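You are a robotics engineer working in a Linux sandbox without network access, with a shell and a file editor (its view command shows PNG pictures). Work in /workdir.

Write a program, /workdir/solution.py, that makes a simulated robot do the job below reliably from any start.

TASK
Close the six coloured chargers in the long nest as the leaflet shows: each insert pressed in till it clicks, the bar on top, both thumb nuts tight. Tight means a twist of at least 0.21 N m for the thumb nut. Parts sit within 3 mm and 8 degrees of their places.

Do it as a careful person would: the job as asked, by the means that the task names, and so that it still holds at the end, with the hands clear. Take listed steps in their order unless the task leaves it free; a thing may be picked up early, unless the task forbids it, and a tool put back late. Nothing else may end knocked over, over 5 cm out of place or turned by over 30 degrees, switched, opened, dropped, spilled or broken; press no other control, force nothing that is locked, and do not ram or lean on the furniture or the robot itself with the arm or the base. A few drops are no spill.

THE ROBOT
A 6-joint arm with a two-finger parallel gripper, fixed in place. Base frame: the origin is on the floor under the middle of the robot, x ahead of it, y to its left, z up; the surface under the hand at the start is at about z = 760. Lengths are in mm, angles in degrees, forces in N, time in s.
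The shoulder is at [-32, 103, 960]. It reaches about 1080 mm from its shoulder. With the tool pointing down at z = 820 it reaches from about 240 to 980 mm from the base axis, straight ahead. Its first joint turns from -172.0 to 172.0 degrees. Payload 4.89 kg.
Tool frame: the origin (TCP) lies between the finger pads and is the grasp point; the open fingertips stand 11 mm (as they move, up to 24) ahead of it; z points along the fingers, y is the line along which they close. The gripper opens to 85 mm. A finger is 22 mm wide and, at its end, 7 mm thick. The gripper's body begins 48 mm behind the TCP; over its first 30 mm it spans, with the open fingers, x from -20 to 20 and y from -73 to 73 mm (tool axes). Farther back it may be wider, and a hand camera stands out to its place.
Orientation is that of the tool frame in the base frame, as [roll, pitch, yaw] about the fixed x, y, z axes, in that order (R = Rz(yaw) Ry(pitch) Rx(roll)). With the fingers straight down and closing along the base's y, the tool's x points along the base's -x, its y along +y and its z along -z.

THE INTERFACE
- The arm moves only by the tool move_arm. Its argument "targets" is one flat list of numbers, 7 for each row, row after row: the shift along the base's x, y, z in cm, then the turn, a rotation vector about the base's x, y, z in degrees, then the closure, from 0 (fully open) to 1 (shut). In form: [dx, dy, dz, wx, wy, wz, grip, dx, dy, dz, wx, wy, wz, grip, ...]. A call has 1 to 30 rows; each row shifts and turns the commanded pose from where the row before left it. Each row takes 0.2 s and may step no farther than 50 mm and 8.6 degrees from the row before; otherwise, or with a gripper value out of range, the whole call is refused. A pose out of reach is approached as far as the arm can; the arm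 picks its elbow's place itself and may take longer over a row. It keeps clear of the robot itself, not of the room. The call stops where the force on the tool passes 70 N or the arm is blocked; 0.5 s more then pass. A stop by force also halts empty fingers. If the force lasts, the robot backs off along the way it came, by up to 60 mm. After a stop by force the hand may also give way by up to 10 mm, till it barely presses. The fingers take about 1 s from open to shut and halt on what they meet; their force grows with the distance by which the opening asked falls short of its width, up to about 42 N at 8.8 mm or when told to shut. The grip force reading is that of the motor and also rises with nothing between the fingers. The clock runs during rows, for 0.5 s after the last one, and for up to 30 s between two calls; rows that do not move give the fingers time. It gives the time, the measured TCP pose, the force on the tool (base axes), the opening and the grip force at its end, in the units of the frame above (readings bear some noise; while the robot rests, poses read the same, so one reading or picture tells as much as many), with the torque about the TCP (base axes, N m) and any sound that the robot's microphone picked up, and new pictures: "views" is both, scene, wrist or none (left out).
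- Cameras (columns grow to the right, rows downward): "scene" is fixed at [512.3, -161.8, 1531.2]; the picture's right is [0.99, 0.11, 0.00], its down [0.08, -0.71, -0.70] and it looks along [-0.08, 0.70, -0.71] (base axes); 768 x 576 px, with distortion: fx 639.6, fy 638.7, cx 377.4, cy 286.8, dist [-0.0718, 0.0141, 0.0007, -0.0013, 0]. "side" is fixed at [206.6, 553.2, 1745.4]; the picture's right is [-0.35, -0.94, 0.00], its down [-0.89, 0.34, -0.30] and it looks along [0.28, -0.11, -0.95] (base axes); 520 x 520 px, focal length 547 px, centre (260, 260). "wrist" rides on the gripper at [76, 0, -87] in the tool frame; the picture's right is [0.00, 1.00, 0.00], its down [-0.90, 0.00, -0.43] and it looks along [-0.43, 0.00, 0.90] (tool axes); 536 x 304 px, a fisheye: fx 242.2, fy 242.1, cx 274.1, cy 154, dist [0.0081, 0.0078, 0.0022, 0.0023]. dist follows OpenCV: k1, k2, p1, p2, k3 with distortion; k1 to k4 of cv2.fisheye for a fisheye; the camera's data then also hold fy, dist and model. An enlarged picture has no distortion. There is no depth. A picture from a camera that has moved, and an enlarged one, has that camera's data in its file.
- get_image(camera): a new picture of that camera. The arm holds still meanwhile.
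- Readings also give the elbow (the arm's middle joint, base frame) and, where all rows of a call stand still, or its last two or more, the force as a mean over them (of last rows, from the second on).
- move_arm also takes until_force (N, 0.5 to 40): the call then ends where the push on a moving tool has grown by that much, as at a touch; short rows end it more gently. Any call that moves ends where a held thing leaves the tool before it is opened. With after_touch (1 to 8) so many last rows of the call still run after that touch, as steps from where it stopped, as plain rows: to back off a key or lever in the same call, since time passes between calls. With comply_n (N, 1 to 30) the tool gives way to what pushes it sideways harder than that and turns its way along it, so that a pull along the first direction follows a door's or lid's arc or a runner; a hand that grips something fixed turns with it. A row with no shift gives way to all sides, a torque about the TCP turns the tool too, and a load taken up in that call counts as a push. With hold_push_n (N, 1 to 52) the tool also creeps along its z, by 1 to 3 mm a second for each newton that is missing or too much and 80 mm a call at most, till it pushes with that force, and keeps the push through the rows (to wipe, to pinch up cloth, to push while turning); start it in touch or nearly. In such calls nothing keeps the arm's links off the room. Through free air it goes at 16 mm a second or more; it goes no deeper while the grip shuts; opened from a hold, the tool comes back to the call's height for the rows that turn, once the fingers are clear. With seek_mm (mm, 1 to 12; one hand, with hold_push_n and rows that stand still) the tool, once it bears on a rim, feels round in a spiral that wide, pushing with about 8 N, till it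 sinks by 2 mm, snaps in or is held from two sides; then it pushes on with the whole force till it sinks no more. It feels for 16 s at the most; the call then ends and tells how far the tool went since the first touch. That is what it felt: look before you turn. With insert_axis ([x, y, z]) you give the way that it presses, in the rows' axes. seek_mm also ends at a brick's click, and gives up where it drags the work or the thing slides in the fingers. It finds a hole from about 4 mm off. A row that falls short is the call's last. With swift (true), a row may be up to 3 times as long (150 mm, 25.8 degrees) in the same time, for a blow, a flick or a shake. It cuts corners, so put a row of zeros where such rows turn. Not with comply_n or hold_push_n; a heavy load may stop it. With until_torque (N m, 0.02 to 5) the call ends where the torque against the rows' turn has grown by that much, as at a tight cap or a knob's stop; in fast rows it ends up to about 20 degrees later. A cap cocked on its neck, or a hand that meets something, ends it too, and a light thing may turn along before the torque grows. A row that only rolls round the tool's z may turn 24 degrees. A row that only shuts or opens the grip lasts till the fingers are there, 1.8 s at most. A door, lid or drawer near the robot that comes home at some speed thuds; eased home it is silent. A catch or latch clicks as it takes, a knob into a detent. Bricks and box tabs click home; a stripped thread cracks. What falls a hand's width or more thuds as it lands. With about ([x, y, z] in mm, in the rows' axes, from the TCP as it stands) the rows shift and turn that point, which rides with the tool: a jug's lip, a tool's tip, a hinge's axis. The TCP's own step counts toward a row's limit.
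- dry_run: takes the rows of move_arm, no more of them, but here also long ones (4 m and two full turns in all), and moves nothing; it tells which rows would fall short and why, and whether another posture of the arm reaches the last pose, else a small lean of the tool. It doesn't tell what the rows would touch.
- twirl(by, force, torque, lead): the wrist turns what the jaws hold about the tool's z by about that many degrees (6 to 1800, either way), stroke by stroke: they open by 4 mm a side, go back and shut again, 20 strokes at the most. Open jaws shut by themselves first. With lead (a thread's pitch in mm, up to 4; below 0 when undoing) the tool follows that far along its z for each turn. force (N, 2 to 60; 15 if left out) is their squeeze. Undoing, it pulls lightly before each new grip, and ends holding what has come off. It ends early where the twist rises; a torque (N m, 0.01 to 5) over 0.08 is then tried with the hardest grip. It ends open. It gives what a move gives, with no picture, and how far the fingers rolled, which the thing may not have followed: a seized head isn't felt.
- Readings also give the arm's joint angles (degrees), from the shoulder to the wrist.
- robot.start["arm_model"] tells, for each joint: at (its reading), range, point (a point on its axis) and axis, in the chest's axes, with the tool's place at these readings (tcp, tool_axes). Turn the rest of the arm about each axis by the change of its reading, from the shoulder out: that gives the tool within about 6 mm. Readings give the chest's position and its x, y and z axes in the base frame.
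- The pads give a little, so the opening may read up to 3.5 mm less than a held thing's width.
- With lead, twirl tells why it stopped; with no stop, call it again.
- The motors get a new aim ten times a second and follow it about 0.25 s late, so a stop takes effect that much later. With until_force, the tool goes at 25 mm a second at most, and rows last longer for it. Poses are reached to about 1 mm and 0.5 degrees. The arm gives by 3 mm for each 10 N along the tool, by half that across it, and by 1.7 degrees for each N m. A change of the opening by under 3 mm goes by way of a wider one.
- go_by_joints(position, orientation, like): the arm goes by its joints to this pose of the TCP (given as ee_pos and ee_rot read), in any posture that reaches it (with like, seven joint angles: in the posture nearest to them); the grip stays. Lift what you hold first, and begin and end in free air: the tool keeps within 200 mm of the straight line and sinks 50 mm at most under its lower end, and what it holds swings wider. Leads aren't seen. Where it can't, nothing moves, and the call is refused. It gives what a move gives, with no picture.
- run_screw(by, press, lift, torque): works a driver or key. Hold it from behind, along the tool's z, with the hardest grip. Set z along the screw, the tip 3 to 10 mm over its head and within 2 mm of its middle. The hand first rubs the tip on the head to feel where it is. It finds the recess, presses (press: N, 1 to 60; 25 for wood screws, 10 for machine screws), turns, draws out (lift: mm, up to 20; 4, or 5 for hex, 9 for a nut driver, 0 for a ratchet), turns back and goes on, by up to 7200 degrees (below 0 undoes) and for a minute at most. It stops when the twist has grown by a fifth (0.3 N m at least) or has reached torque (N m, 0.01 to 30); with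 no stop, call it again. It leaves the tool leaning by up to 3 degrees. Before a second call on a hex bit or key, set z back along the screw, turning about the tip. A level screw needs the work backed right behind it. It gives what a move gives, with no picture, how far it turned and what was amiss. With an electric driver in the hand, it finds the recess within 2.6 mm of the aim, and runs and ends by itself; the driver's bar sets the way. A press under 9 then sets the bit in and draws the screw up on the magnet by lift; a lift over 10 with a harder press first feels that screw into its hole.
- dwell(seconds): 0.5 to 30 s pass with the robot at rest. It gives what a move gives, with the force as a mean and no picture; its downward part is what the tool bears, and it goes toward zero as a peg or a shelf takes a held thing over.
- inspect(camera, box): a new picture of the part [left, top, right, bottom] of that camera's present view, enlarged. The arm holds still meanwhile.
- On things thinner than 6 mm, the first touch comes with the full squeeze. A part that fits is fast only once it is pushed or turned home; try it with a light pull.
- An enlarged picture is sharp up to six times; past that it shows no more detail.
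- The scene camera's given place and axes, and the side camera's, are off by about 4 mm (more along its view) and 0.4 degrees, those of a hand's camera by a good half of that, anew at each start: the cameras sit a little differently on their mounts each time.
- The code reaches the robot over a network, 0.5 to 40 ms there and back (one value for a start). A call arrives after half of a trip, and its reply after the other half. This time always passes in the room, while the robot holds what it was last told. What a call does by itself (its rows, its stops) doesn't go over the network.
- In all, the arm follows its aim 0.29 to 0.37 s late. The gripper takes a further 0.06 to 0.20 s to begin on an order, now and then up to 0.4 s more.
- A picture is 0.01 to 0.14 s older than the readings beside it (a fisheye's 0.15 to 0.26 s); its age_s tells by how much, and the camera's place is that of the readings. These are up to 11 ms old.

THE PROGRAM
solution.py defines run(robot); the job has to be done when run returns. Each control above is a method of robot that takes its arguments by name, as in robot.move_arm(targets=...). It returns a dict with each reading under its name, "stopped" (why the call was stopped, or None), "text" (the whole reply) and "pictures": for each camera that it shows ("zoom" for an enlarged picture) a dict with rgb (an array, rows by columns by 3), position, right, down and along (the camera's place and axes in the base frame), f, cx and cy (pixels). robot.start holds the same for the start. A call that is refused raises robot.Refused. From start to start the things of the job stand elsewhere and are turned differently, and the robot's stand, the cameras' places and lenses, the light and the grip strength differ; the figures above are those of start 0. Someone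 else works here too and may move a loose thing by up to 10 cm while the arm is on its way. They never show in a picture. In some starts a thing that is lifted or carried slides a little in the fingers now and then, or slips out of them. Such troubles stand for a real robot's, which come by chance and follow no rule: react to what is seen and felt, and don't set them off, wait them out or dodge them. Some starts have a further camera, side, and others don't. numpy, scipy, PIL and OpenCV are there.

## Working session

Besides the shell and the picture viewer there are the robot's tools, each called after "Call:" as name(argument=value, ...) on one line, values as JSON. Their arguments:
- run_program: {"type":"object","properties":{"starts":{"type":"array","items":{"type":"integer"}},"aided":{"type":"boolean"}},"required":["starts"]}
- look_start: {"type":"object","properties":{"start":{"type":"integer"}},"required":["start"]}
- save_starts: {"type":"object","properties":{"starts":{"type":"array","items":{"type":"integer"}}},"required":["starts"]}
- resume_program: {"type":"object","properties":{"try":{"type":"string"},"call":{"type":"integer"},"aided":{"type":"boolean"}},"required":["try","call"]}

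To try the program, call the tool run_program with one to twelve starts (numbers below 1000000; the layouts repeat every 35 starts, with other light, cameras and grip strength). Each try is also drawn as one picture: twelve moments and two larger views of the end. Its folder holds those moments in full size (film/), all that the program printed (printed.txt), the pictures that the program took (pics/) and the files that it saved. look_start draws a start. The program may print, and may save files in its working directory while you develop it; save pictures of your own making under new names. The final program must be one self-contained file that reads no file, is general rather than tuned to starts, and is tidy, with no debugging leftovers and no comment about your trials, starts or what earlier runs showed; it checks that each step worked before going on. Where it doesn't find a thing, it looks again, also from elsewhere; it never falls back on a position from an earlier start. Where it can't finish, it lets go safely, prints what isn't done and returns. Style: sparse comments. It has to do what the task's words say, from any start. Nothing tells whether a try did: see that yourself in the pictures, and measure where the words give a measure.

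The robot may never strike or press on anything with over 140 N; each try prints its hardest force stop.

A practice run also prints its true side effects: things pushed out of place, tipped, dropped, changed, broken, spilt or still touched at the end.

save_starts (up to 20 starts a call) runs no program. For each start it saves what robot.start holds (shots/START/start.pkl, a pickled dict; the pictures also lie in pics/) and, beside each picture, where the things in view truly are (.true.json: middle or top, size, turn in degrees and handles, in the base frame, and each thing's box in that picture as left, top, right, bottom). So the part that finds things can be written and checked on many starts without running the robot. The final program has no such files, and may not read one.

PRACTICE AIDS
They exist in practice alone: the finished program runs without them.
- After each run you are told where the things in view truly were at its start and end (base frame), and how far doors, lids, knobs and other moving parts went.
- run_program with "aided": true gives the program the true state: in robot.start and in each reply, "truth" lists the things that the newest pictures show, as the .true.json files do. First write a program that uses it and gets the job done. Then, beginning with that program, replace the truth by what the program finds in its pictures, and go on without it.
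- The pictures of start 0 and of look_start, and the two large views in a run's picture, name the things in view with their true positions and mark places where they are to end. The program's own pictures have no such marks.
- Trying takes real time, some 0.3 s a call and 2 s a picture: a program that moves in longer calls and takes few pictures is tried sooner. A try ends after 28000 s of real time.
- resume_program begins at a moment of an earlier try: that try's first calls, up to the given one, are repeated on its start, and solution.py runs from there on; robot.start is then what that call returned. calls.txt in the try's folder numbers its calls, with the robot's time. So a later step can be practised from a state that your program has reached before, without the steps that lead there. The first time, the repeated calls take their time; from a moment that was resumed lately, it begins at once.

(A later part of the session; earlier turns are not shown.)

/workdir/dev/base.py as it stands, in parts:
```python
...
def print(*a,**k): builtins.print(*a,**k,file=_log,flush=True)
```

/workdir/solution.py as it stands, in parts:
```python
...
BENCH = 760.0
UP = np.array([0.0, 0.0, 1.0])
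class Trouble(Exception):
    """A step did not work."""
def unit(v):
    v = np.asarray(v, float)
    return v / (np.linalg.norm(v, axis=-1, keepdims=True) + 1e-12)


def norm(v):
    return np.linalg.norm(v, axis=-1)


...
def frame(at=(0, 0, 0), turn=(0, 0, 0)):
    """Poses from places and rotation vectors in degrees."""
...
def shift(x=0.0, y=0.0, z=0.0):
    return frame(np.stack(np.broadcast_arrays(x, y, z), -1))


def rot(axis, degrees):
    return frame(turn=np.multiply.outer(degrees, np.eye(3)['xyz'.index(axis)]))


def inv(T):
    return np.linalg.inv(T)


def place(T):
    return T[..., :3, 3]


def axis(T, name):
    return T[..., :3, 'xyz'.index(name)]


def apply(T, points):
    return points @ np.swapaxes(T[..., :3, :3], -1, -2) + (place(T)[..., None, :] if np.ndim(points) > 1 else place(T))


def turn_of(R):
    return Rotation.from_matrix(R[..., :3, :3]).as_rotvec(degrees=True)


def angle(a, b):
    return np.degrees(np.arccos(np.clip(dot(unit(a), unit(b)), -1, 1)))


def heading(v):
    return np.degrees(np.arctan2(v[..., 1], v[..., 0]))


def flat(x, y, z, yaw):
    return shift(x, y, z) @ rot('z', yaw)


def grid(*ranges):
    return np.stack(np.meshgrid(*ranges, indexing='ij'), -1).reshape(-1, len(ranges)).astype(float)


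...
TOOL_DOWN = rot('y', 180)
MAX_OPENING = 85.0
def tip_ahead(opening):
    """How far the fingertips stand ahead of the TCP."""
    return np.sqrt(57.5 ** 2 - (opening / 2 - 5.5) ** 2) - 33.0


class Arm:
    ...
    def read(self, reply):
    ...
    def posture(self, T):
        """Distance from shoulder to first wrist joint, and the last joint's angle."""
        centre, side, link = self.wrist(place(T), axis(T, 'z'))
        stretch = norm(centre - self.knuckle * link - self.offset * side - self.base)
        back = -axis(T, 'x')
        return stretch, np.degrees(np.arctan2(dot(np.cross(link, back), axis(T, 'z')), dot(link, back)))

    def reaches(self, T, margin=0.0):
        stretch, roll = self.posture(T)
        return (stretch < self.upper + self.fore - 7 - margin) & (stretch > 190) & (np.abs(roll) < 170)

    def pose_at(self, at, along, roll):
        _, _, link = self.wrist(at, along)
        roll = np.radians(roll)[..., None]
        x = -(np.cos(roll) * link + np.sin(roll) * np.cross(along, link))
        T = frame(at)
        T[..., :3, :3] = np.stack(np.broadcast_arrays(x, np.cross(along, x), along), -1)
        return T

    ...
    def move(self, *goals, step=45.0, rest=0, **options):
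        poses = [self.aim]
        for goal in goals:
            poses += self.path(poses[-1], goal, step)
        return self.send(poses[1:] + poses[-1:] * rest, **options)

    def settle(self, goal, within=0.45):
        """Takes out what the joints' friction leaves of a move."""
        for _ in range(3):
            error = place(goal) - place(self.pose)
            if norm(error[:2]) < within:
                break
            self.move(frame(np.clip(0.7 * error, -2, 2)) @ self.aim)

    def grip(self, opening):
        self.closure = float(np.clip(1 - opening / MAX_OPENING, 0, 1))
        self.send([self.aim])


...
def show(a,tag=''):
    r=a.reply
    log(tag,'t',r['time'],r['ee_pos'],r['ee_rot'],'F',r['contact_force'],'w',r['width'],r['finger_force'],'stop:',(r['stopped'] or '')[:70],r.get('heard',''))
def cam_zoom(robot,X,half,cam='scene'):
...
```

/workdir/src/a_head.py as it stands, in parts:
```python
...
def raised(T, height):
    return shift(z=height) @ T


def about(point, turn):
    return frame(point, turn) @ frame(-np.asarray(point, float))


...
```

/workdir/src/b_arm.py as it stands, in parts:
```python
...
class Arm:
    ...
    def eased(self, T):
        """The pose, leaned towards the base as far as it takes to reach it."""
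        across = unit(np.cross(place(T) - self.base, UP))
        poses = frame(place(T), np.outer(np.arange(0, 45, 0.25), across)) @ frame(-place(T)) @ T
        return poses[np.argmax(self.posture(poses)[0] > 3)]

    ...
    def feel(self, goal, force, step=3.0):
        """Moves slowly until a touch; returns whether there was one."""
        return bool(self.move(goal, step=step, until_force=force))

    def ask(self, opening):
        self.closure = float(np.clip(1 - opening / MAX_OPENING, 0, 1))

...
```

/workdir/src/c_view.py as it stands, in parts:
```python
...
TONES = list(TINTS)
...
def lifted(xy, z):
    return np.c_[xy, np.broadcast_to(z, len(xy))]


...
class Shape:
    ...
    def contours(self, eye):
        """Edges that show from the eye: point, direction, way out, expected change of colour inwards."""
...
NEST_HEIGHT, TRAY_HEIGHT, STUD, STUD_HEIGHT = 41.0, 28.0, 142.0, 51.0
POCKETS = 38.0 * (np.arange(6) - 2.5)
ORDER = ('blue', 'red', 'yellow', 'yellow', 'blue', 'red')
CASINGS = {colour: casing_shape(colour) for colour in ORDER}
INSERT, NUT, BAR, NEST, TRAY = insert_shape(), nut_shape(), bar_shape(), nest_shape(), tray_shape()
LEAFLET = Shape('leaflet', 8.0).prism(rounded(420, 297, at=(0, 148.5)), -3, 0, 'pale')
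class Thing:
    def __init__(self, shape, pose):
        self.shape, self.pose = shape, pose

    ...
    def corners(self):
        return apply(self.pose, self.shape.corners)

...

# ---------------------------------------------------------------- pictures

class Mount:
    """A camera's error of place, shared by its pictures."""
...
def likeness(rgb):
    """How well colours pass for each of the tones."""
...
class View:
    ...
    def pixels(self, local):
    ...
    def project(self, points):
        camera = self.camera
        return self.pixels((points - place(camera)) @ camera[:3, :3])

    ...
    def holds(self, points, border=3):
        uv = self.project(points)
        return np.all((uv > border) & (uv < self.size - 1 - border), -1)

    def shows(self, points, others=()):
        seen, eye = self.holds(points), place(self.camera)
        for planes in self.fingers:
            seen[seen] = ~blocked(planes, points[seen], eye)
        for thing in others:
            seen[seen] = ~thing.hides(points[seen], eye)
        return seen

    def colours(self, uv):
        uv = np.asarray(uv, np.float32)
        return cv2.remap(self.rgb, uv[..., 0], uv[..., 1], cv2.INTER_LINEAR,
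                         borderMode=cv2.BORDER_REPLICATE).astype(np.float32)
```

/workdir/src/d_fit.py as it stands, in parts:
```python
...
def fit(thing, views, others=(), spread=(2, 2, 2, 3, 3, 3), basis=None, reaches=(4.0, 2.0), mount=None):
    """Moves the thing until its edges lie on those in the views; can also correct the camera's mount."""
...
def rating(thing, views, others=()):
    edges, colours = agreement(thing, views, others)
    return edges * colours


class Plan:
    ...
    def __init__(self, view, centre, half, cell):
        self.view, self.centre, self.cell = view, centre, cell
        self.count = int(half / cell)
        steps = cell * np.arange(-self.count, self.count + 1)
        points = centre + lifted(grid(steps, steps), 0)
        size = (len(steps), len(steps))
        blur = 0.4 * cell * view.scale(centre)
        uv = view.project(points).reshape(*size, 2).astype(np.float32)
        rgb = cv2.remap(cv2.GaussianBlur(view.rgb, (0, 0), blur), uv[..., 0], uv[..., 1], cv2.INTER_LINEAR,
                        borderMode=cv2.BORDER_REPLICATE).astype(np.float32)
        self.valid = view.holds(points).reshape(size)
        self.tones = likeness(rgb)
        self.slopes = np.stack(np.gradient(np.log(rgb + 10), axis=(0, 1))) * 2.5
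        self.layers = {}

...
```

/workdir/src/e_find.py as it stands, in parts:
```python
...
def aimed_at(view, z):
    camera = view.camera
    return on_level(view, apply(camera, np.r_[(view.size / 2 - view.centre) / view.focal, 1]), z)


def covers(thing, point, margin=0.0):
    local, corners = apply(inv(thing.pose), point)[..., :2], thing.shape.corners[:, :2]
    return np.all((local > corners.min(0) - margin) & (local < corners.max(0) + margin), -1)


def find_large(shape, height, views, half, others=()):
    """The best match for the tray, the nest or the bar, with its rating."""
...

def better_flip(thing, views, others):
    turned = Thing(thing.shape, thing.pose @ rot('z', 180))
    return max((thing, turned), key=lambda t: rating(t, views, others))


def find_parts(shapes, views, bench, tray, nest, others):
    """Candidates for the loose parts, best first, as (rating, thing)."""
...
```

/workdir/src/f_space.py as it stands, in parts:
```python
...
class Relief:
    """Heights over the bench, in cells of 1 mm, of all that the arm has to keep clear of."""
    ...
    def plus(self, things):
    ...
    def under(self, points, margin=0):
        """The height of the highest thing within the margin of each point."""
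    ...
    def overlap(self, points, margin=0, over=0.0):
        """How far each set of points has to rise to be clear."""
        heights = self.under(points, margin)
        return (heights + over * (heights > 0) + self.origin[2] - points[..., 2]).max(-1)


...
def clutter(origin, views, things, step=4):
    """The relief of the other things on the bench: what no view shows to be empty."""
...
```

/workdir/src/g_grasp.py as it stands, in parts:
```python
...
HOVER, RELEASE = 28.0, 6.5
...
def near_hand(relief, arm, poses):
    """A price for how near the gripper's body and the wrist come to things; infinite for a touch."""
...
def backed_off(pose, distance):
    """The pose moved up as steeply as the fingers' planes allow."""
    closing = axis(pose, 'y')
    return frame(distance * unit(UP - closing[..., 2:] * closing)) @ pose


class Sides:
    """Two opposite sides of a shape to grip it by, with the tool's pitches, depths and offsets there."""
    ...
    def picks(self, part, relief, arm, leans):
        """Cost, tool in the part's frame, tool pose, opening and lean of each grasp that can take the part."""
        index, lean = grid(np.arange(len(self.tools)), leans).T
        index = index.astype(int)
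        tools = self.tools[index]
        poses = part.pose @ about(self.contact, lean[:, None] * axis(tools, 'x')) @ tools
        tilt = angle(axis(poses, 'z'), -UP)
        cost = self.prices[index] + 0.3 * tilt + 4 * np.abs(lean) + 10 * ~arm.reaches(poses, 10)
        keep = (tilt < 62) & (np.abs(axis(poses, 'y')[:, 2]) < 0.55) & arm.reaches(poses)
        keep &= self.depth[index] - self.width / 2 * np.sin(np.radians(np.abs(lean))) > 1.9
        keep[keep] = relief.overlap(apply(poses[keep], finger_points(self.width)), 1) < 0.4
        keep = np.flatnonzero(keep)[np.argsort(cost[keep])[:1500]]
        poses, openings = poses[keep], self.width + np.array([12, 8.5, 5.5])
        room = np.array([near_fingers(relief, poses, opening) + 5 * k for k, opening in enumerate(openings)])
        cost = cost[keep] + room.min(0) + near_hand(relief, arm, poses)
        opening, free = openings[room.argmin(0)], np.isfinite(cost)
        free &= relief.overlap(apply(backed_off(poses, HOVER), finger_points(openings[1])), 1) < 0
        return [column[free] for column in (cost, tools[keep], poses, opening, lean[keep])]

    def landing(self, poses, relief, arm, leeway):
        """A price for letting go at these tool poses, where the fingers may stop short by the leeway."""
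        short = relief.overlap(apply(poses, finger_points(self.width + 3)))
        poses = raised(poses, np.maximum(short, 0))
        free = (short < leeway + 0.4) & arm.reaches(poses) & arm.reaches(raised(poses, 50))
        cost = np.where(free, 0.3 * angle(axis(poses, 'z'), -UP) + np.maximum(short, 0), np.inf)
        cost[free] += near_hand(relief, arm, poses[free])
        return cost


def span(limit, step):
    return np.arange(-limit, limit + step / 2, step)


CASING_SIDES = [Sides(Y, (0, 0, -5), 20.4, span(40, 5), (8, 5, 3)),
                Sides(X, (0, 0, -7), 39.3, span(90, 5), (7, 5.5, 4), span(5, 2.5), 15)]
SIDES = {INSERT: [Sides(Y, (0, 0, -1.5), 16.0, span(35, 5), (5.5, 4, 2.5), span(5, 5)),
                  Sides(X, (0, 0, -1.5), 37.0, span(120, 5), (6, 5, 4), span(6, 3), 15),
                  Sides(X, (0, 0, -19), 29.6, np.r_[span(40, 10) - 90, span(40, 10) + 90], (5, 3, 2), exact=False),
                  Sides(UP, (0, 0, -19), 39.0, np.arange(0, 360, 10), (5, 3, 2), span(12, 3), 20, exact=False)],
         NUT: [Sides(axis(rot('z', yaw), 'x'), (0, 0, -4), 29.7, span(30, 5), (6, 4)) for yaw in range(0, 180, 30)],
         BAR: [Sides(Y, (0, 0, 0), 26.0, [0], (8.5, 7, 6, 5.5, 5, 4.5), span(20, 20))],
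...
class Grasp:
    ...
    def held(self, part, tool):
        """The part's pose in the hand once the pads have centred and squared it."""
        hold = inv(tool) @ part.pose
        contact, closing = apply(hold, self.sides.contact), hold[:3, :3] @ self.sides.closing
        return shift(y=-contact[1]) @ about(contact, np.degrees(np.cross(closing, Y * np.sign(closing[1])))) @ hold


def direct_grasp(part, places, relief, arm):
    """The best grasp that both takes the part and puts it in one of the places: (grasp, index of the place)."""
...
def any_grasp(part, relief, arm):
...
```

```bash
cd /workdir && python3 - <<'E'
s=open('src/g_grasp.py').read()
s=s.replace("""        free = (short < leeway + 0.4) & arm.reaches(poses) & arm.reaches(raised(poses, 50))
        cost = np.where(free, 0.3 * angle(axis(poses, 'z'), -UP) + np.maximum(short, 0), np.inf)
""","""        tilt = angle(axis(poses, 'z'), -UP)
        free = (short < leeway + 0.4) & (tilt < 62) & arm.reaches(poses) & arm.reaches(raised(poses, 50))
        cost = np.where(free, 0.3 * tilt + np.maximum(short, 0), np.inf)
""")
s=s.replace("""span(5, 2.5), 15)]
""","""span(5, 2.5), 15),
                Sides(UP, (0, 0, -28.5), 57.0, np.arange(0, 360, 10), (7, 5), span(3, 3), 30, exact=False)]
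""")
open('src/g_grasp.py','w').write(s)

s=open('src/d_fit.py').read()
s=s.replace("""        self.valid = view.holds(points).reshape(size)
""","""        coarse = points.reshape(*size, 3)[4::8, 4::8]
        free = view.shows(coarse.reshape(-1, 3)) | ~view.holds(coarse.reshape(-1, 3))
        self.valid = view.holds(points).reshape(size) & (cv2.resize(np.uint8(free.reshape(coarse.shape[:2])), size) > 0)
""")
s+='''

def best_fit(shape, poses, views, others, spread, reaches=(4.0, 2.0), enough=1.0):
    """Fits from each starting pose until one is good enough: (rating, thing)."""
    best = (-1.0, None)
    for pose in poses:
        thing = fit(Thing(shape, pose), views, others, spread, reaches=reaches)
        if shape is INSERT:
            thing = max((thing, Thing(shape, thing.pose @ rot('z', 180))), key=lambda t: rating(t, views, others))
        best = max(best, (rating(thing, views, others), thing), key=lambda found: found[0])
        if best[0] > enough:
            break
    return best
'''
open('src/d_fit.py','w').write(s)
E
cat > src/h_cell.py <<'E'
# ---------------------------------------------------------------- looking

TILES = [(-200, -170), (-200, 70), (10, 70), (220, 70), (220, -170), (10, -170)]
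OUTER_TILES = [(-110, -370), (-390, -280), (-400, -20), (400, -20), (390, -280), (110, -370)]
SURE, CARRY = 0.42, 190.0


class Cell:
    """What is known of the bench, and the ways to look at it."""

    def __init__(self, robot):
        self.robot, self.arm = robot, Arm(robot)
        self.mount = Mount()
        self.lens = View(robot.start['pictures']['wrist'], Mount())
        self.eye = inv(self.arm.pose) @ self.lens.given
        self.bench, self.ground = BENCH, None
        self.tray = self.nest = self.leaflet = None
        self.loose, self.fitted = [], {}

    def things(self, without=None):
        known = [self.tray, self.nest, self.leaflet, *self.loose, *self.fitted.values()]
        return [thing for thing in known if thing and thing is not without]

    def relief(self, without=None):
        return self.ground.plus(self.things(without))

    def travel(self, goal, rest=0):
        """Goes up, over and down; raises if the arm is stopped on the way."""
        over = [self.arm.eased(raised(T, max(0.0, self.bench + CARRY - T[2, 3]))) for T in (self.arm.aim, goal)]
        stopped = self.arm.move(*over, goal, rest=rest)
        if stopped:
            raise Trouble(stopped)

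    def zoom(self, point, half):
        local = apply(inv(self.arm.pose @ self.eye), point)
        reach = np.clip(self.lens.focal[0] * np.arctan(half / norm(local)), 45, self.lens.size[1] / 2 - 1)
        middle = np.clip(self.lens.pixels(local), reach, self.lens.size - reach)
        reply = self.robot.inspect(camera='wrist', box=[int(v) for v in (*(middle - reach), *(middle + reach))])
        return View(reply['pictures']['zoom'], self.mount, self.arm.pose, self.arm.opening)

    def look(self, point, half, distance, toward=UP, subject=None):
        """A picture round the point, from as near to the given direction as reach and clear sight allow."""
        arm, focal, middle = self.arm, self.lens.focal[0], self.lens.centre[1]
        reach = max(45, focal * np.arctan(half / distance))
        rows = np.linspace(reach + 1, max(reach + 1, 172 - reach), 2)
        a, b, roll, row, scale = grid(span(1.2, 0.15), span(1.2, 0.15), span(165, 30), rows, [1, 1.25, 1.5]).T
        back = unit(unit(toward) + np.c_[a, b, 0 * a])
        pitch = angle(axis(self.eye, 'z'), UP) - np.degrees((middle - row) / focal)
        poses = arm.pose_at(point + back * distance * scale[:, None], -back, roll) @ rot('y', pitch) @ frame(-place(self.eye))
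        cost = (3 * angle(back, toward) + 200 * scale + angle(axis(poses, 'z'), -UP)
                + np.abs(arm.posture(poses)[1] - arm.posture(arm.aim)[1]) / 6)
        outline = apply(poses, np.r_[lifted(np.zeros((5, 2)), [20, -40, -100, -170, -240]), [place(self.eye)]])
        free = arm.reaches(poses, 10) & (outline[..., 2].min(1) > self.bench + (120 if self.ground else 300))
        if self.ground:
            relief = self.relief(subject)
            free &= relief.overlap(outline, 85) < -15
            if subject:
                cost += 100 * (relief.overlap(point + back[:, None] * np.arange(10, 100, 4)[:, None], 6) > 0)
        if not free.any():
            return None
        self.travel(poses[np.where(free, cost, np.inf).argmin()], rest=2)
        return self.zoom(point, half)

    def looks(self, *wishes):
        return [view for view in (self.look(*wish) for wish in wishes) if view]

    def find_fixtures(self):
        """Finds the tray, the nest and the leaflet from high above."""
        scene = View(self.robot.start['pictures']['scene'], Mount())
        aim, guess = aimed_at(scene, BENCH), find_large(TRAY, BENCH + TRAY_HEIGHT, [scene], 550)[1]
        centres = [guess.middle + 60 * unit(self.arm.base - guess.middle) * [1, 1, 0]] if guess else []
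        centres += [aim + offset for offset in ((0, 0, 0), (250, 0, 0), (0, 250, 0), (-250, 0, 0), (0, -250, 0))]
        views, tray, nest = [], (0.0, None), (0.0, None)
        for centre in centres:
            for view in self.looks((centre, 320, 480)):
                views.append(view)
                tray = max(tray, find_large(TRAY, BENCH + TRAY_HEIGHT, [view], 350), key=lambda found: found[0])
                nest = max(nest, find_large(NEST, BENCH + NEST_HEIGHT, [view], 350), key=lambda found: found[0])
                note('fixtures', tray[0], nest[0], views=[view], things=[tray[1], nest[1]])
            if tray[0] > 0.33 and nest[0] > 0.6:
                break
        else:
            raise Trouble('the nest or the tray was not found')
        self.tray, self.nest = tray[1], nest[1]
        foot = self.tray.pose @ shift(45, 160, -TRAY_HEIGHT)
        self.leaflet = fit(Thing(LEAFLET, foot @ rot('x', 60)), views, (), (12, 10, 0, 1, 0, 2), foot, (25, 10, 4))
        self.ground = Relief(np.r_[place(self.tray.pose)[:2] - Relief.SIZE / 2, self.bench])
        return views

    def measure_nest(self, overviews):
        """Fits the nest closely, with the hand camera's mount, and turns it so that its sticker is at -y."""
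        nest = self.nest
        views = self.looks(*((apply(nest.pose, 70 * along * X), 110, 270, UP + 0.5 * across * axis(nest.pose, 'y'))
                             for along, across in ((-1, -1), (-1, 1), (1, 1), (1, -1))))
        fit(nest, views + overviews, (), (3, 3, 2, 0.2, 0.2, 1), reaches=(6, 3, 1.5, 1.5), mount=self.mount)
        sides = [sticker_seen(nest.pose @ rot('z', turn), views) for turn in (0, 180)]
        note('nest', place(nest.pose), rating(nest, views), sides, place(self.mount.error), views=views, things=[nest])
        if rating(nest, views) < 0.5 or max(sides) < 2 * min(sides) + 0.1:
            raise Trouble('the front of the nest was not made out')
        nest.pose = flat(*place(nest.pose), heading(axis(nest.pose, 'x')) + 180 * np.argmax(sides))
        self.bench = self.ground.origin[2] = nest.pose[2, 3] - NEST_HEIGHT

    def survey(self, shapes, wide=False):
        """Looks over the bench for the loose parts and for what else stands there."""
        self.arm.ask(MAX_OPENING)
        views = self.looks(*((apply(self.tray.pose, np.r_[tile, -TRAY_HEIGHT]), 175, 420)
                             for tile in TILES + OUTER_TILES * wide))
        fit(self.tray, views, self.things(), (3, 3, 1, 0, 0, 1))
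        fit(self.leaflet, views, (), (3, 3, 0, 1, 0, 1), self.leaflet.pose @ rot('x', -60))
        self.loose = []
        found = find_parts([shape for shape in shapes if shape is not BAR], views, self.bench, self.tray, self.nest,
                           self.things())
        found += find_bar(views, self.bench, self.things()) if BAR in shapes else []
        for score, part in found:
            if not any(thing.shape is part.shape and norm(thing.middle - part.middle) < 15 for thing in self.things()):
                part.score = score
                self.loose.append(part)
        likely = [thing for thing in self.things() if thing.score > SURE]
        self.ground = clutter(self.ground.origin, views, likely)
        note('survey', [(t.shape.name, round(t.score, 2), apply(inv(self.tray.pose), t.middle).round()) for t in self.loose],
             views=views, things=self.things())

    def study(self, part):
        """Fits a part closely from two sides; returns the views, or nothing if the part is not there."""
        across = unit(np.cross(axis(part.pose, 'x'), UP))
        if part.shape is BAR:
            views = self.looks(*((apply(part.pose, 120 * side * X), 70, 250, UP + 0.3 * side * across) for side in (1, -1)))
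        else:
            views = self.looks(*((part.middle, 45, 240, UP + 0.5 * side * across, part) for side in (1, -1)))
        turns = [(0, 0, 0)] + [size * way for size in (18, -18, 38, -38) for way in np.eye(3)] * (part.shape is not BAR)
        part.score, thing = best_fit(part.shape, part.pose @ about((0, 0, 0), turns), views, self.things(part),
                                     (2, 2, 2, 1, 0.5, 1) if part.shape is BAR else (2, 2, 2, 6, 6, 5), (5, 2.5, 1.3), 0.62)
        note('study', part.shape.name, part.score, thing.middle, angle(axis(thing.pose, 'z'), UP), views=views, things=[thing])
        if part.score < SURE:
            return []
        part.pose = thing.pose
        return views
E
python3 - <<'E'
s=open('/workdir/src/c_view.py').read()
s=s.replace("self.shape, self.pose = shape, pose","self.shape, self.pose, self.score = shape, pose, 1.0")
open('/workdir/src/c_view.py','w').write(s)
s=open('/workdir/src/e_find.py').read()
s=s.replace('''def better_flip(''','''def find_bar(views, bench, others):
    """The bar, as a list of at most one (rating, thing)."""
    guess = find_large(BAR, bench + TRAY_HEIGHT + 10, views, 220)[1]
    if not guess:
        return []
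    levels = [bench + 12, bench + TRAY_HEIGHT + 11, bench + NEST_HEIGHT + 12]
    slid = [raised(guess.pose, z - guess.pose[2, 3]) for z in levels]
    guess = best_fit(BAR, slid, views, others, (4, 4, 4, 1, 2, 2), (14, 5))[1]
    slid = sorted(guess.pose @ shift(span(150, 3)), key=lambda pose: -rating(Thing(BAR, pose), views, others))
    return [best_fit(BAR, slid[:2], views, others, (2, 2, 2, 1, 0.5, 1))]


def sticker_seen(nest, views):
    """How yellow the middle of the nest's -y wall looks, along all of the sticker's length."""
    points = apply(nest, grid(span(34, 2), [-35], [-12, -21.5]))
    shares = [likeness(view.colours(view.project(points)[None])[0])[:, TONES.index('yellow')] * view.shows(points)
              for view in views if apply(inv(nest), place(view.camera))[1] < -70]
    return np.median(np.max(shares, 0)) if shares else 0.0


def better_flip(''')
open('/workdir/src/e_find.py','w').write(s)
E
cat > src/i_job.py <<'E'
# ---------------------------------------------------------------- the job

SEARCH = [(0, 0), (0, 0), (1.5, 0), (-1.5, 0), (0, 1.5), (0, -1.5), (2, 2), (-2, -2), (2, -2), (-2, 2)]
TWIST, PITCH = 0.3, 1.25


class Seat:
    """A place in the nest: how high above it a part enters, and how high it may end."""

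    def __init__(self, name, shape, x, z, entry, allowance):
        self.name, self.shape, self.x, self.z, self.entry, self.allowance = name, shape, x, z, entry, allowance


STEPS = [[Seat(f'{colour} casing {k + 1}', CASINGS[colour], POCKETS[k], 24, 33, 3.5) for k, colour in enumerate(ORDER)],
         [Seat(f'insert {k + 1}', INSERT, x, 27, 37, 21) for k, x in enumerate(POCKETS)],
         [Seat('bar', BAR, 0, 40, 24, 3.5)],
         [Seat(f'thumb nut {k + 1}', NUT, x, 62.5, 6, 2.8) for k, x in enumerate((-STUD, STUD))]]


class Job(Cell):
    def __init__(self, robot):
        super().__init__(robot)
        self.held, self.rejected = None, []

    def open_seats(self):
        return [seat for step in STEPS for seat in step if seat not in self.fitted]

    def targets(self, seat):
        """The poses in which a part is right in its seat."""
        pose = self.nest.pose @ shift(seat.x, 0, seat.z)
        if seat.shape is INSERT:
            casing = self.fitted[STEPS[0][STEPS[1].index(seat)]].pose
            skew = (heading(axis(casing, 'x')) - heading(axis(pose, 'x'))) % 180
            return [flat(*place(casing)[:2], pose[2, 3], heading(axis(pose, 'x')) + skew)]
        turns = {BAR: (0, 180), NUT: range(0, 360, 60)}.get(seat.shape, (90, -90))
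        return [pose @ rot('z', turn) for turn in turns]

    def sits(self, part, seat):
        for target in self.targets(seat):
            error = inv(target) @ part.pose
            if (norm(place(error)[:2]) < 3.5 and -9 < error[2, 3] < 6
                    and (angle(axis(error, 'z'), UP) if part.shape is NUT else norm(turn_of(error))) < 9):
                return True
        return False

    def pick(self, part, grasp, views):
        """Takes the part after a last look at it, and lifts it clear."""
        arm, others = self.arm, self.things(part)
        arm.ask(grasp.opening)
        self.travel(arm.eased(backed_off(grasp.pose, HOVER)), rest=2)
        view = self.zoom(part.middle, 80 if part.shape is BAR else 36)
        before = part.pose
        fit(part, views + [view], others, (1, 1, 1, 1, 1, 1), reaches=(2.5, 1.3))
        note('last look', rating(part, [view], others), place(part.pose) - place(before), views=[view], things=[part])
        if rating(part, [view], others) < 0.3:
            raise Trouble(f'the {part.shape.name} is no longer there')
        goal = frame(apply(part.pose, grasp.sides.contact) - apply(before, grasp.sides.contact)) @ grasp.pose
        arm.settle(frame(place(goal) - place(grasp.pose)) @ arm.aim, 0.8)
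        if arm.feel(frame(place(arm.aim) - place(arm.pose)) @ goal if False else goal, 5, 4):
            if arm.pose[2, 3] > goal[2, 3] + 2.5:
                raise Trouble(f'the fingers met something above the {part.shape.name}')
            arm.move(raised(arm.aim, 0.6))
        arm.grip(0)
        if abs(arm.opening - grasp.sides.width) > (2.5 if grasp.sides.exact else 4.5):
            arm.grip(grasp.opening)
            raise Trouble(f'the {part.shape.name} was not gripped')
        self.loose.remove(part)
        self.held = Thing(part.shape, grasp.held(part, arm.pose))
        note('gripped', place(arm.pose) - place(goal), arm.opening)
        stopped = arm.move(arm.eased(backed_off(arm.aim, HOVER)), step=14)
        if stopped:
            raise Trouble(stopped)

    def measure_hold(self, grasp):
        """Corrects the part's pose in the hand from a picture, as it may have slid."""
        arm, shape, contact = self.arm, self.held.shape, grasp.sides.contact
        if abs(arm.opening - grasp.sides.width) > 4.5:
            raise Trouble(f'the {shape.name} has slipped')
        expected = arm.pose @ self.held.pose
        view = self.zoom(apply(expected, shape.middle), 70 if shape is BAR else 34)
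        basis = arm.pose @ frame(apply(self.held.pose, contact))
        spread = (0, 0.2, 2, 0.5, 1, 0.3) if shape is BAR else (2, 0.3, 2, 1.5 + abs(grasp.lean), 4, 1.5)
        found = []
        for x, z, pitch in [(0, 0, 0)] + [(x, z, pitch) for pitch in (0, 15, -15, 30, -30) for x, z in ((3, 3), (-3, 3))]:
            start = basis @ shift(x, 0, z) @ rot('y', pitch) @ inv(basis) @ expected
            thing = fit(Thing(shape, start), [view], (), spread, basis, (4, 2, 1.2))
            found.append((rating(thing, [view]), thing))
            if found[-1][0] > 0.6:
                break
        score, thing = max(found, key=lambda f: f[0])
        note('hold', score, len(found), place(inv(basis) @ thing.pose @ inv(expected) @ basis),
             turn_of(inv(basis) @ thing.pose @ inv(expected) @ basis), views=[view], things=[thing])
        if score > 0.3:
            self.held.pose = inv(arm.pose) @ thing.pose

    def let_go(self, opening):
        self.arm.grip(opening)
        self.held = None
        self.arm.move(self.arm.eased(backed_off(self.arm.aim, 40)), step=20)

    def put(self, grasp, seat, target):
        """Lowers the held part into its seat, trying beside it where it catches."""
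        arm, above = self.arm, seat.entry + 9
        self.travel(raised(target @ inv(self.held.pose), above), rest=2)
        for dx, dy in SEARCH:
            self.measure_hold(grasp)
            if seat.shape is NUT:
                target = frame(place(target)) @ rot('z', heading(axis(arm.pose @ self.held.pose, 'x')))
            goal = target @ shift(dx, dy) @ inv(self.held.pose)
            if not np.isfinite(grasp.sides.landing(goal[None], self.relief(), arm, seat.allowance + 3)[0]):
                raise Trouble(f'the {seat.shape.name} has turned in the fingers')
            arm.move(raised(goal, above))
            arm.settle(raised(goal, above))
            bottom = raised(arm.aim, -above - 3)
            for force in (3, 8):
                arm.feel(bottom, force)
                height = (arm.pose @ self.held.pose)[2, 3] - target[2, 3]
                note('lowered', (dx, dy), force, height, (place(arm.pose) - place(goal))[:2])
                if not seat.allowance < height < seat.entry - 5:
                    break
            if abs(arm.opening - grasp.sides.width) > 4.5:
                raise Trouble(f'the {seat.shape.name} has slipped')
            if height < seat.allowance:
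                return self.let_go(grasp.sides.width + RELEASE)
            arm.move(raised(goal, above), step=15, rest=2)
        raise Trouble(f'the {seat.name} does not go in')

    def parking_places(self, part, relief):
        """Poses, in the part's present attitude, on clear ground between the fixtures; roomiest first."""
        tray, front = self.tray.pose, apply(inv(self.tray.pose), self.nest.corners)[:, 1].min()
        lowest = np.r_[part.middle[:2], part.corners[:, 2].min()]
        if part.shape is BAR:
            spots = apply(tray, grid([0], span(60, 6), [0]))
            skew = (heading(axis(tray, 'x')) - heading(axis(part.pose, 'x')) + 90) % 180 - 90
            poses = frame(spots) @ rot('z', skew) @ frame(-lowest) @ part.pose
            outline = apply(poses, grid(span(160, 8), span(13, 13), [0]))
            return poses[relief.under(outline, 8).max(1) < TRAY_HEIGHT + 3]
        spots = apply(tray, grid(span(270, 10), np.arange(front - 20, -100, 10), [0]))
        spots[:, 2] = self.bench
        room = sum(relief.under(spots, margin) == 0 for margin in (45, 55, 70, 90))
        order = np.argsort(0.002 * norm(spots - part.middle) - room)
        spots = spots[order][room[order] > 0][:120:20]
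        poses = [frame(spot) @ rot('z', heading(self.arm.base - spot) - heading(axis(part.pose, 'z')) + turn)
                 @ frame(-lowest) @ part.pose for spot in spots for turn in (35, -35, 75, -75)]
        return np.reshape(poses, (-1, 4, 4))

    def set_down(self, pose):
        """Rests the held part at the pose, by touch, and lets go."""
        arm, shape = self.arm, self.held.shape
        goal, opening = pose @ inv(self.held.pose), self.arm.opening
        self.travel(arm.eased(raised(goal, 25)))
        if not arm.feel(raised(goal, -12), 3):
            raise Trouble('there is no ground to set the part on')
        part = Thing(shape, arm.pose @ self.held.pose)
        self.let_go(opening + 10)
        self.loose.append(part)

    def park(self, part, places, views, relief):
        """Moves a part that can't go straight to its seat to where it can be taken better."""
        grasp = any_grasp(part, relief, self.arm)
        for pose in self.parking_places(part, relief) if grasp else []:
            tool = raised(pose @ inv(part.pose) @ grasp.pose, 1)[None]
            if (self.arm.reaches(tool)[0] and np.isfinite(near_hand(relief, self.arm, tool)[0])
                    and direct_grasp(Thing(part.shape, pose), places, relief, self.arm)):
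                note('park', SIDES[part.shape].index(grasp.sides), grasp.cost, grasp.lean, grasp.opening, place(pose))
                self.pick(part, grasp, views)
                self.held.pose = inv(grasp.pose) @ part.pose
                self.set_down(pose)
                return True
        return False

    def fingertips_at(self, point, opening):
        """The tool straight down with its fingertips at the point, closing along the nest."""
        poses = flat(*point, heading(axis(self.nest.pose, 'x')) + np.array([90, -90])) @ TOOL_DOWN
        return poses[np.abs(self.arm.posture(poses)[1]).argmin()] @ shift(z=-tip_ahead(opening))

    def press(self, seat):
        arm = self.arm
        goal = self.fingertips_at(place(self.targets(seat)[0]), 0)
        arm.ask(0)
        self.travel(raised(goal, 24), rest=3)
        for force in (15, 25, 36):
            arm.feel(raised(goal, -16), force)
            height = arm.pose[2, 3] - goal[2, 3]
            note('pressed', force, height, arm.sounds)
            arm.move(raised(goal, 30))
            if height < 3 and (force > 30 or any('snap' in sound or 'click' in sound for sound in arm.sounds)):
                return
        raise Trouble(f'the {seat.name} does not click in')

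    def tighten(self, seat, height):
        """Runs the nut down until the twist is reached; `height` is that of its top over the nest."""
        arm = self.arm
        goal = self.fingertips_at(apply(self.nest.pose, np.array([seat.x, 0, height - 9.5])), 30)
        arm.ask(44)
        self.travel(raised(goal, 20))
        arm.settle(raised(goal, 20))
        if arm.feel(raised(arm.aim, -20), 6):
            raise Trouble(f'the fingers met the {seat.name}')
        for _ in range(5):
            reply = arm.read(self.robot.twirl(by=1500, force=15, torque=TWIST, lead=PITCH))
            arm.aim = arm.pose.copy()
            arm.ask(max(arm.opening, 44))
            top = arm.pose[2, 3] - goal[2, 3] + height
            note('twirl', top, reply['text'])
            if reply['stopped']:
                break
        arm.move(raised(arm.aim, 40))
        if 'torque' not in (reply['stopped'] or ''):
            raise Trouble(f'the {seat.name} is not tight')

    def confirm(self):
        """Looks at the nest; forgets what is not in its seat."""
        views = self.looks((apply(self.nest.pose, 25 * UP), 170 if len(self.fitted) > 12 else 125, 300))
        fit(self.nest, views, self.things(), (1, 1, 0, 0, 0, 0.3))
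        missing = []
        for seat, thing in self.fitted.items():
            if not any(self.fitted[other].pose[2, 3] > thing.pose[2, 3] + 1 and covers(self.fitted[other], thing.middle)
                       and other.shape is not NUT for other in self.fitted):
                fit(thing, views, self.things(), (1.5, 1.5, 0, 0, 0, 0 if thing.shape is NUT else 2), reaches=(4, 2))
                thing.score = rating(thing, views, self.things())
                if thing.score < 0.3 or not self.sits(thing, seat):
                    missing.append(seat)
        note('confirm', rating(self.nest, views, self.things()),
             [(s.name, round(t.score, 2), place(inv(self.nest.pose @ shift(s.x, 0, s.z)) @ t.pose)) for s, t in self.fitted.items()],
             views=views, things=[self.nest, *self.fitted.values()])
        for seat in missing:
            del self.fitted[seat]
        if missing:
            raise Trouble(f'the {missing[0].name} is not in its seat')

    def finish(self, seat, pose):
        if seat.shape is INSERT:
            self.press(seat)
        elif seat.shape is NUT:
            self.tighten(seat, pose[2, 3] - self.nest.pose[2, 3])
            pose = shift(z=self.nest.pose[2, 3] + 56 - pose[2, 3]) @ pose
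        self.fitted[seat] = Thing(seat.shape, pose)
        self.confirm()

    def advance(self, seats):
        """Brings one part into one of the seats, or nearer to it."""
        parts = [part for part in self.loose if any(seat.shape is part.shape for seat in seats)]
        parts.sort(key=lambda part: sum(norm(spot - part.middle) < 12 for spot in self.rejected) - part.score)
        stuck = []
        for part in parts:
            likely = part.score > SURE
            views = self.study(part)
            if not views:
                self.loose.remove(part)
                self.rejected.append(part.middle)
                if likely:
                    raise Trouble(f'the {part.shape.name} is not where it was seen')
                continue
            choices = [(seat, target) for seat in seats if seat.shape is part.shape for target in self.targets(seat)]
            for seat, target in choices:
                if self.sits(part, seat):
                    self.loose.remove(part)
                    return self.finish(seat, target)
            choices = [(seat, target) for seat, target in choices
                       if all(other is part or other.score < SURE or norm(other.middle - place(target)) > 32
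                              for other in self.loose)]
            if self.bring(part, choices, views, self.relief(part)):
                return None
            stuck.append((part, choices, views))
        for part, choices, views in stuck:
            if self.bring(part, choices, views, Relief(self.ground.origin).plus(self.things(part))):
                return None
        raise Trouble(f'no {seats[0].shape.name} was found that can be taken')

    def bring(self, part, choices, views, relief):
        places = [target for _, target in choices]
        plan = direct_grasp(part, places, relief, self.arm)
        if not plan:
            return self.park(part, places, views, relief)
        grasp, (seat, target) = plan[0], choices[plan[1]]
        note('direct', seat.name, SIDES[part.shape].index(grasp.sides), grasp.cost, angle(axis(grasp.pose, 'z'), -UP), grasp.lean, grasp.opening)
        self.arm.sounds.clear()
        self.pick(part, grasp, views)
        self.put(grasp, seat, target)
        self.finish(seat, target)
        return True

    def free_hand(self):
        """Rises, and sets down whatever is still in the fingers."""
        arm = self.arm
        arm.move(arm.eased(backed_off(arm.aim, 30)), step=15)
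        if self.held and arm.opening > 4:
            part = Thing(self.held.shape, arm.pose @ self.held.pose)
            for pose in self.parking_places(part, self.relief()):
                if arm.reaches(pose @ inv(self.held.pose)):
                    return self.set_down(pose)
        self.held = None
        return arm.move(arm.eased(raised(arm.aim, max(0.0, self.bench + CARRY - arm.aim[2, 3]))))

    def run(self):
        self.measure_nest(self.find_fixtures())
        troubles, progress, lost = 0, 0, True
        for _ in range(90):
            seats = next(filter(None, ([seat for seat in step if seat not in self.fitted] for step in STEPS)), None)
            if not seats or troubles > 7:
                break
            try:
                if lost:
                    if troubles:
                        self.free_hand()
                    self.survey({seat.shape for seat in self.open_seats()}, wide=troubles > 1)
                    lost = False
                self.advance(seats)
                if len(self.fitted) > progress:
                    troubles, progress = 0, len(self.fitted)
            except Trouble as trouble:
                print('Looking again:', trouble)
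                note('TROUBLE', trouble)
                troubles, lost = troubles + 1, True


def run(robot):
    job = Job(robot)
    try:
        job.run()
    except Trouble as trouble:
        print('Stopped:', trouble)
    job.free_hand()
    left = [seat.name for seat in job.open_seats()]
    print('Not done: ' + ', '.join(left) if left else 'Done: six chargers closed and clamped.')
E
sed -i 's/arm.feel(frame(place(arm.aim) - place(arm.pose)) @ goal if False else goal, 5, 4)/arm.feel(goal, 5, 4)/' src/i_job.py
cat > dev/note.py <<'E'
import os, pickle, time
np.set_printoptions(suppress=True, linewidth=200, precision=2, legacy='1.25')
_log = open('log.txt', 'w'); _n = [0, 0.0, 0]; os.makedirs('dbg', exist_ok=True)
def note(*a, reply=None, aim=None, views=None, things=()):
    if reply is not None:
        _n[1] = reply['time']; _n[2] += 1
        print('      . t=%.1f' % reply['time'], reply['ee_pos'], reply['ee_rot'], 'err', None if aim is None else np.array(reply['ee_pos']) - place(aim), 'F', reply['contact_force'], 'w', reply['width'], (reply.get('stopped') or '')[:110], reply.get('heard', ''), file=_log, flush=True)
        return
    tag = ''
    if views:
        _n[0] += 1; tag = '[%03d]' % _n[0]; ims = []
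        for view in views:
            img = view.rgb[..., ::-1].copy()
            for t in things:
                if t is None: continue
                p = apply(t.pose, t.shape.contours(apply(inv(t.pose), place(view.camera)))[0]); p = p[view.shows(p)]
                for u in view.project(p): cv2.circle(img, tuple(np.rint(u * 8).astype(int)), 8, (255, 0, 255), -1, cv2.LINE_AA, 3)
            ims.append(cv2.resize(img, (536, 536)) if img.shape[:2] != (536, 536) else img)
        while len(ims) > 3 and len(ims) % 3: ims.append(0 * ims[0])
        cv2.imwrite('dbg/%03d_%s.jpg' % (_n[0], a[0].replace(' ', '_')), np.vstack([np.hstack(ims[k:k + 3]) for k in range(0, len(ims), 3)]))
        pickle.dump(([(cv2.imencode('.jpg', v.rgb, [1, 97])[1], {k: x for k, x in v.__dict__.items() if k not in ('rgb', 'mount')}, v.mount.error) for v in views], [(t.shape.name, t.pose) for t in things if t]), open('dbg/%03d.pkl' % _n[0], 'wb'))
    print('t=%.0f cpu=%.0f' % (_n[1], time.process_time()), tag, *[round(float(x), 2) if isinstance(x, (float, np.floating)) else x for x in a], file=_log, flush=True)
E
cat > dev/build.py <<'E'
import ast, glob, sys
files = sorted(glob.glob('/workdir/src/*.py'))
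parts = [open(f).read().strip('\n') + '\n' for f in files]
if sys.argv[1:] == ['final']:
    text = '\n\n'.join(parts); lines = text.split('\n'); drop = set()
    for node in ast.walk(ast.parse(text)):
        if isinstance(node, ast.Expr) and isinstance(node.value, ast.Call) and getattr(node.value.func, 'id', '') == 'note':
            drop |= set(range(node.lineno - 1, node.end_lineno))
    text = '\n'.join(l for k, l in enumerate(lines) if k not in drop)
else:
    parts.insert(1, open('/workdir/dev/note.py').read())
    text = '\n\n'.join(parts + [open(f'/workdir/dev/{n}.py').read() for n in sys.argv[1:]])
compile(text, 'solution.py', 'exec'); open('/workdir/solution.py', 'w').write(text); print(len(text.split('\n')), 'lines')
E
python3 dev/build.py && cd /tmp && python3 -c "exec(open('/workdir/solution.py').read())"; python3 -m pyflakes /workdir/solution.py 2>&1 | head
```

```text
1521 lines
python3.13: No module named pyflakes
```

Call:
run_program(starts=[0])

```text
start 0: the program ran to its end; ended at 612 s after 244 calls; force stops 4, the hardest at 99 N; side effects: none; picture: runs/016_start0/film.png
truly, at the start (base frame, mm): closing nest middle [338.0, 483.0, 806.0], turned -26.0 degrees; blue casing middle [703.0, 316.0, 788.0], turned 126.0 degrees; red casing middle [439.0, 712.0, 788.0], turned -119.0 degrees; yellow casing middle [515.0, 516.0, 793.0], turned 45.0 degrees; yellow casing middle [612.0, 419.0, 793.0], turned 45.0 degrees; blue casing middle [482.0, 549.0, 793.0], turned 45.0 degrees; red casing middle [547.0, 484.0, 793.0], turned 45.0 degrees; clamp bar middle [624.0, 593.0, 792.0], turned -45.0 degrees; power insert middle [669.0, 649.0, 767.0], turned 144.0 degrees; power insert middle [529.0, 595.0, 789.0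], turned 45.0 degrees; power insert middle [561.0, 563.0, 789.0], turned 45.0 degrees; power insert middle [595.0, 343.0, 767.0], turned 38.0 degrees; power insert middle [626.0, 498.0, 789.0], turned 45.0 degrees; power insert middle [659.0, 465.0, 789.0], turned 45.0 degrees; thumb nut middle [414.0, 590.0, 796.0], turned 100.0 degrees; thumb nut middle [665.0, 413.0, 793.0], turned -45.0 degrees
truly, at the end (base frame, mm): closing nest middle [338.0, 483.0, 806.0], turned -26.0 degrees; blue casing middle [703.0, 316.0, 788.0], turned 126.0 degrees; red casing middle [439.0, 712.0, 788.0], turned -119.0 degrees; yellow casing middle [515.0, 516.0, 793.0], turned 45.0 degrees; yellow casing middle [611.0, 418.0, 793.0], turned 45.0 degrees; blue casing middle [482.0, 549.0, 793.0], turned 45.0 degrees; red casing middle [546.0, 482.0, 793.0], turned 45.0 degrees; clamp bar middle [624.0, 593.0, 792.0], turned -45.0 degrees; power insert middle [669.0, 649.0, 767.0], turned 144.0 degrees; power insert middle [529.0, 595.0, 789.0], turned 45.0 degrees; power insert middle [561.0, 563.0, 789.0], turned 45.0 degrees; power insert middle [595.0, 343.0, 767.0], turned 38.0 degrees; power insert middle [626.0, 498.0, 789.0], turned 45.0 degrees; power insert middle [659.0, 465.0, 789.0], turned 45.0 degrees; thumb nut middle [414.0, 590.0, 796.0], turned 100.0 degrees; thumb nut middle [665.0, 413.0, 793.0], turned -45.0 degrees
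Looking again: the yellow casing was not gripped
Looking again: the red casing was not gripped
Looking again: the fingers met something above the blue casing
Looking again: the yellow casing was not gripped
Looking again: stopped in row 19: the force on the tool passed its limit at 70 N (the readings are from after the stop); the commanded pose is now the measured one
Looking again: stopped in row 21: the force on the tool passed its limit at 82 N (the readings are from after the stop); the commanded pose is now the measured one
Looking again: stopped in row 20: the force on the tool passed its limit at 70 N (the readings are from after the stop); the commanded pose is now the measured one
Looking again: stopped in row 21: the force on the tool passed its limit at 99 N (the readings are from after the stop); the commanded pose is now the measured one
Not done: blue casing 1, red casing 2, yellow casing 3, yellow casing 4, blue casing 5, red casing 6, insert 1, insert 2, insert 3, insert 4, insert 5, insert 6, bar, thumb nut 1, thumb nut 2
```

```bash
cd /workdir && wc -l src/*; d=$(ls -d runs/* | tail -1); echo $d; grep -v '^      \.' $d/log.txt | cut -c1-330 | head -120
```

```text
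   89 src/a_head.py
  122 src/b_arm.py
  291 src/c_view.py
  195 src/d_fit.py
  102 src/e_find.py
   77 src/f_space.py
  143 src/g_grasp.py
  137 src/h_cell.py
  326 src/i_job.py
 1482 total
runs/016_start0
t=3 cpu=2 [001] fixtures 0.43 0.93
t=20 cpu=3 [002] nest [337.93 482.54 800.81] 0.96 [0.0, 1.0] [-1.51 -0.7   1.97]
t=38 cpu=33 [003] survey [('insert', 0.88, array([-24.,  -0.,   1.])), ('yellow casing', 0.88, array([115., -66.,   5.])), ('insert', 0.86, array([-70.,   0.,   1.])), ('blue casing', 0.83, array([-69., -66.,   6.])), ('yellow casing', 0.8, array([-23., -66.,   6.])), ('insert', 0.78, array([114.,   1.,   1.])), ('blue casing', 
t=73 cpu=33 [004] study yellow casing 0.91 [612.95 418.23 792.8 ] 0.29
t=73 cpu=33  direct yellow casing 3 1 15.09 0.29 0.0 51.3
t=81 cpu=34 [005] last look 0.79 [-0.12  0.02  0.16]
t=89 cpu=34  TROUBLE the yellow casing was not gripped
t=109 cpu=62 [006] survey [('yellow casing', 0.88, array([115., -68.,   5.])), ('insert', 0.87, array([-24.,   0.,   1.])), ('blue casing', 0.82, array([-69., -66.,   6.])), ('insert', 0.78, array([-70.,   1.,   1.])), ('insert', 0.76, array([69., -0.,  1.])), ('blue casing', 0.75, array([251., -75.,   0.])), ('yellow casing', 0
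t=142 cpu=62 [007] study yellow casing 0.92 [611.53 417.04 793.17] 0.41
t=174 cpu=88 [008] study blue casing 0.83 [482.61 548.17 793.3 ] 0.68
t=195 cpu=103 [009] study blue casing 0.85 [703.1  315.52 787.86] 0.15
t=219 cpu=121 [010] study yellow casing 0.92 [514.96 515.88 793.31] 0.34
t=240 cpu=136 [011] study red casing 0.91 [547.82 482.99 793.17] 0.76
t=240 cpu=136  direct red casing 6 1 15.23 0.76 0.0 51.3
t=244 cpu=136 [012] last look 0.5 [0.   0.01 0.  ]
t=253 cpu=136  TROUBLE the red casing was not gripped
t=292 cpu=202 [013] survey [('insert', 0.9, array([-24.,  -0.,   1.])), ('yellow casing', 0.88, array([115., -68.,   6.])), ('blue casing', 0.82, array([-69., -66.,   6.])), ('blue casing', 0.77, array([251., -75.,   0.])), ('insert', 0.76, array([69.,  1.,  1.])), ('thumb nut', 0.74, array([156., -33.,   5.])), ('insert', 0.73,
t=328 cpu=202 [014] study yellow casing 0.89 [611.03 417.43 793.21] 0.27
t=364 cpu=282 [015] study blue casing 0.84 [482.1  548.34 793.12] 0.08
t=364 cpu=282  direct blue casing 5 1 45.5 30.0 0.0 51.3
t=368 cpu=283 [016] last look 0.84 [0.04 0.06 0.01]
t=377 cpu=283  TROUBLE the fingers met something above the blue casing
t=417 cpu=391 [017] survey [('yellow casing', 0.89, array([115., -68.,   6.])), ('insert', 0.88, array([-24.,  -0.,   2.])), ('blue casing', 0.82, array([-70., -66.,   6.])), ('yellow casing', 0.8, array([-23., -66.,   6.])), ('insert', 0.78, array([-70.,   1.,   1.])), ('insert', 0.76, array([69., -0.,  1.])), ('blue casing', 0
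t=454 cpu=392 [018] study yellow casing 0.92 [611.31 417.32 793.23] 0.11
t=454 cpu=393  direct yellow casing 3 0 0.03 0.11 0.0 32.4
t=460 cpu=393 [019] last look 0.66 [0.03 0.09 0.05]
t=472 cpu=393  TROUBLE the yellow casing was not gripped
t=509 cpu=395  TROUBLE stopped in row 19: the force on the tool passed its limit at 70 N (the readings are from after the stop); the commanded pose is now the measured one
t=543 cpu=397  TROUBLE stopped in row 21: the force on the tool passed its limit at 82 N (the readings are from after the stop); the commanded pose is now the measured one
t=576 cpu=398  TROUBLE stopped in row 20: the force on the tool passed its limit at 70 N (the readings are from after the stop); the commanded pose is now the measured one
t=610 cpu=400  TROUBLE stopped in row 21: the force on the tool passed its limit at 99 N (the readings are from after the stop); the commanded pose is now the measured one
```

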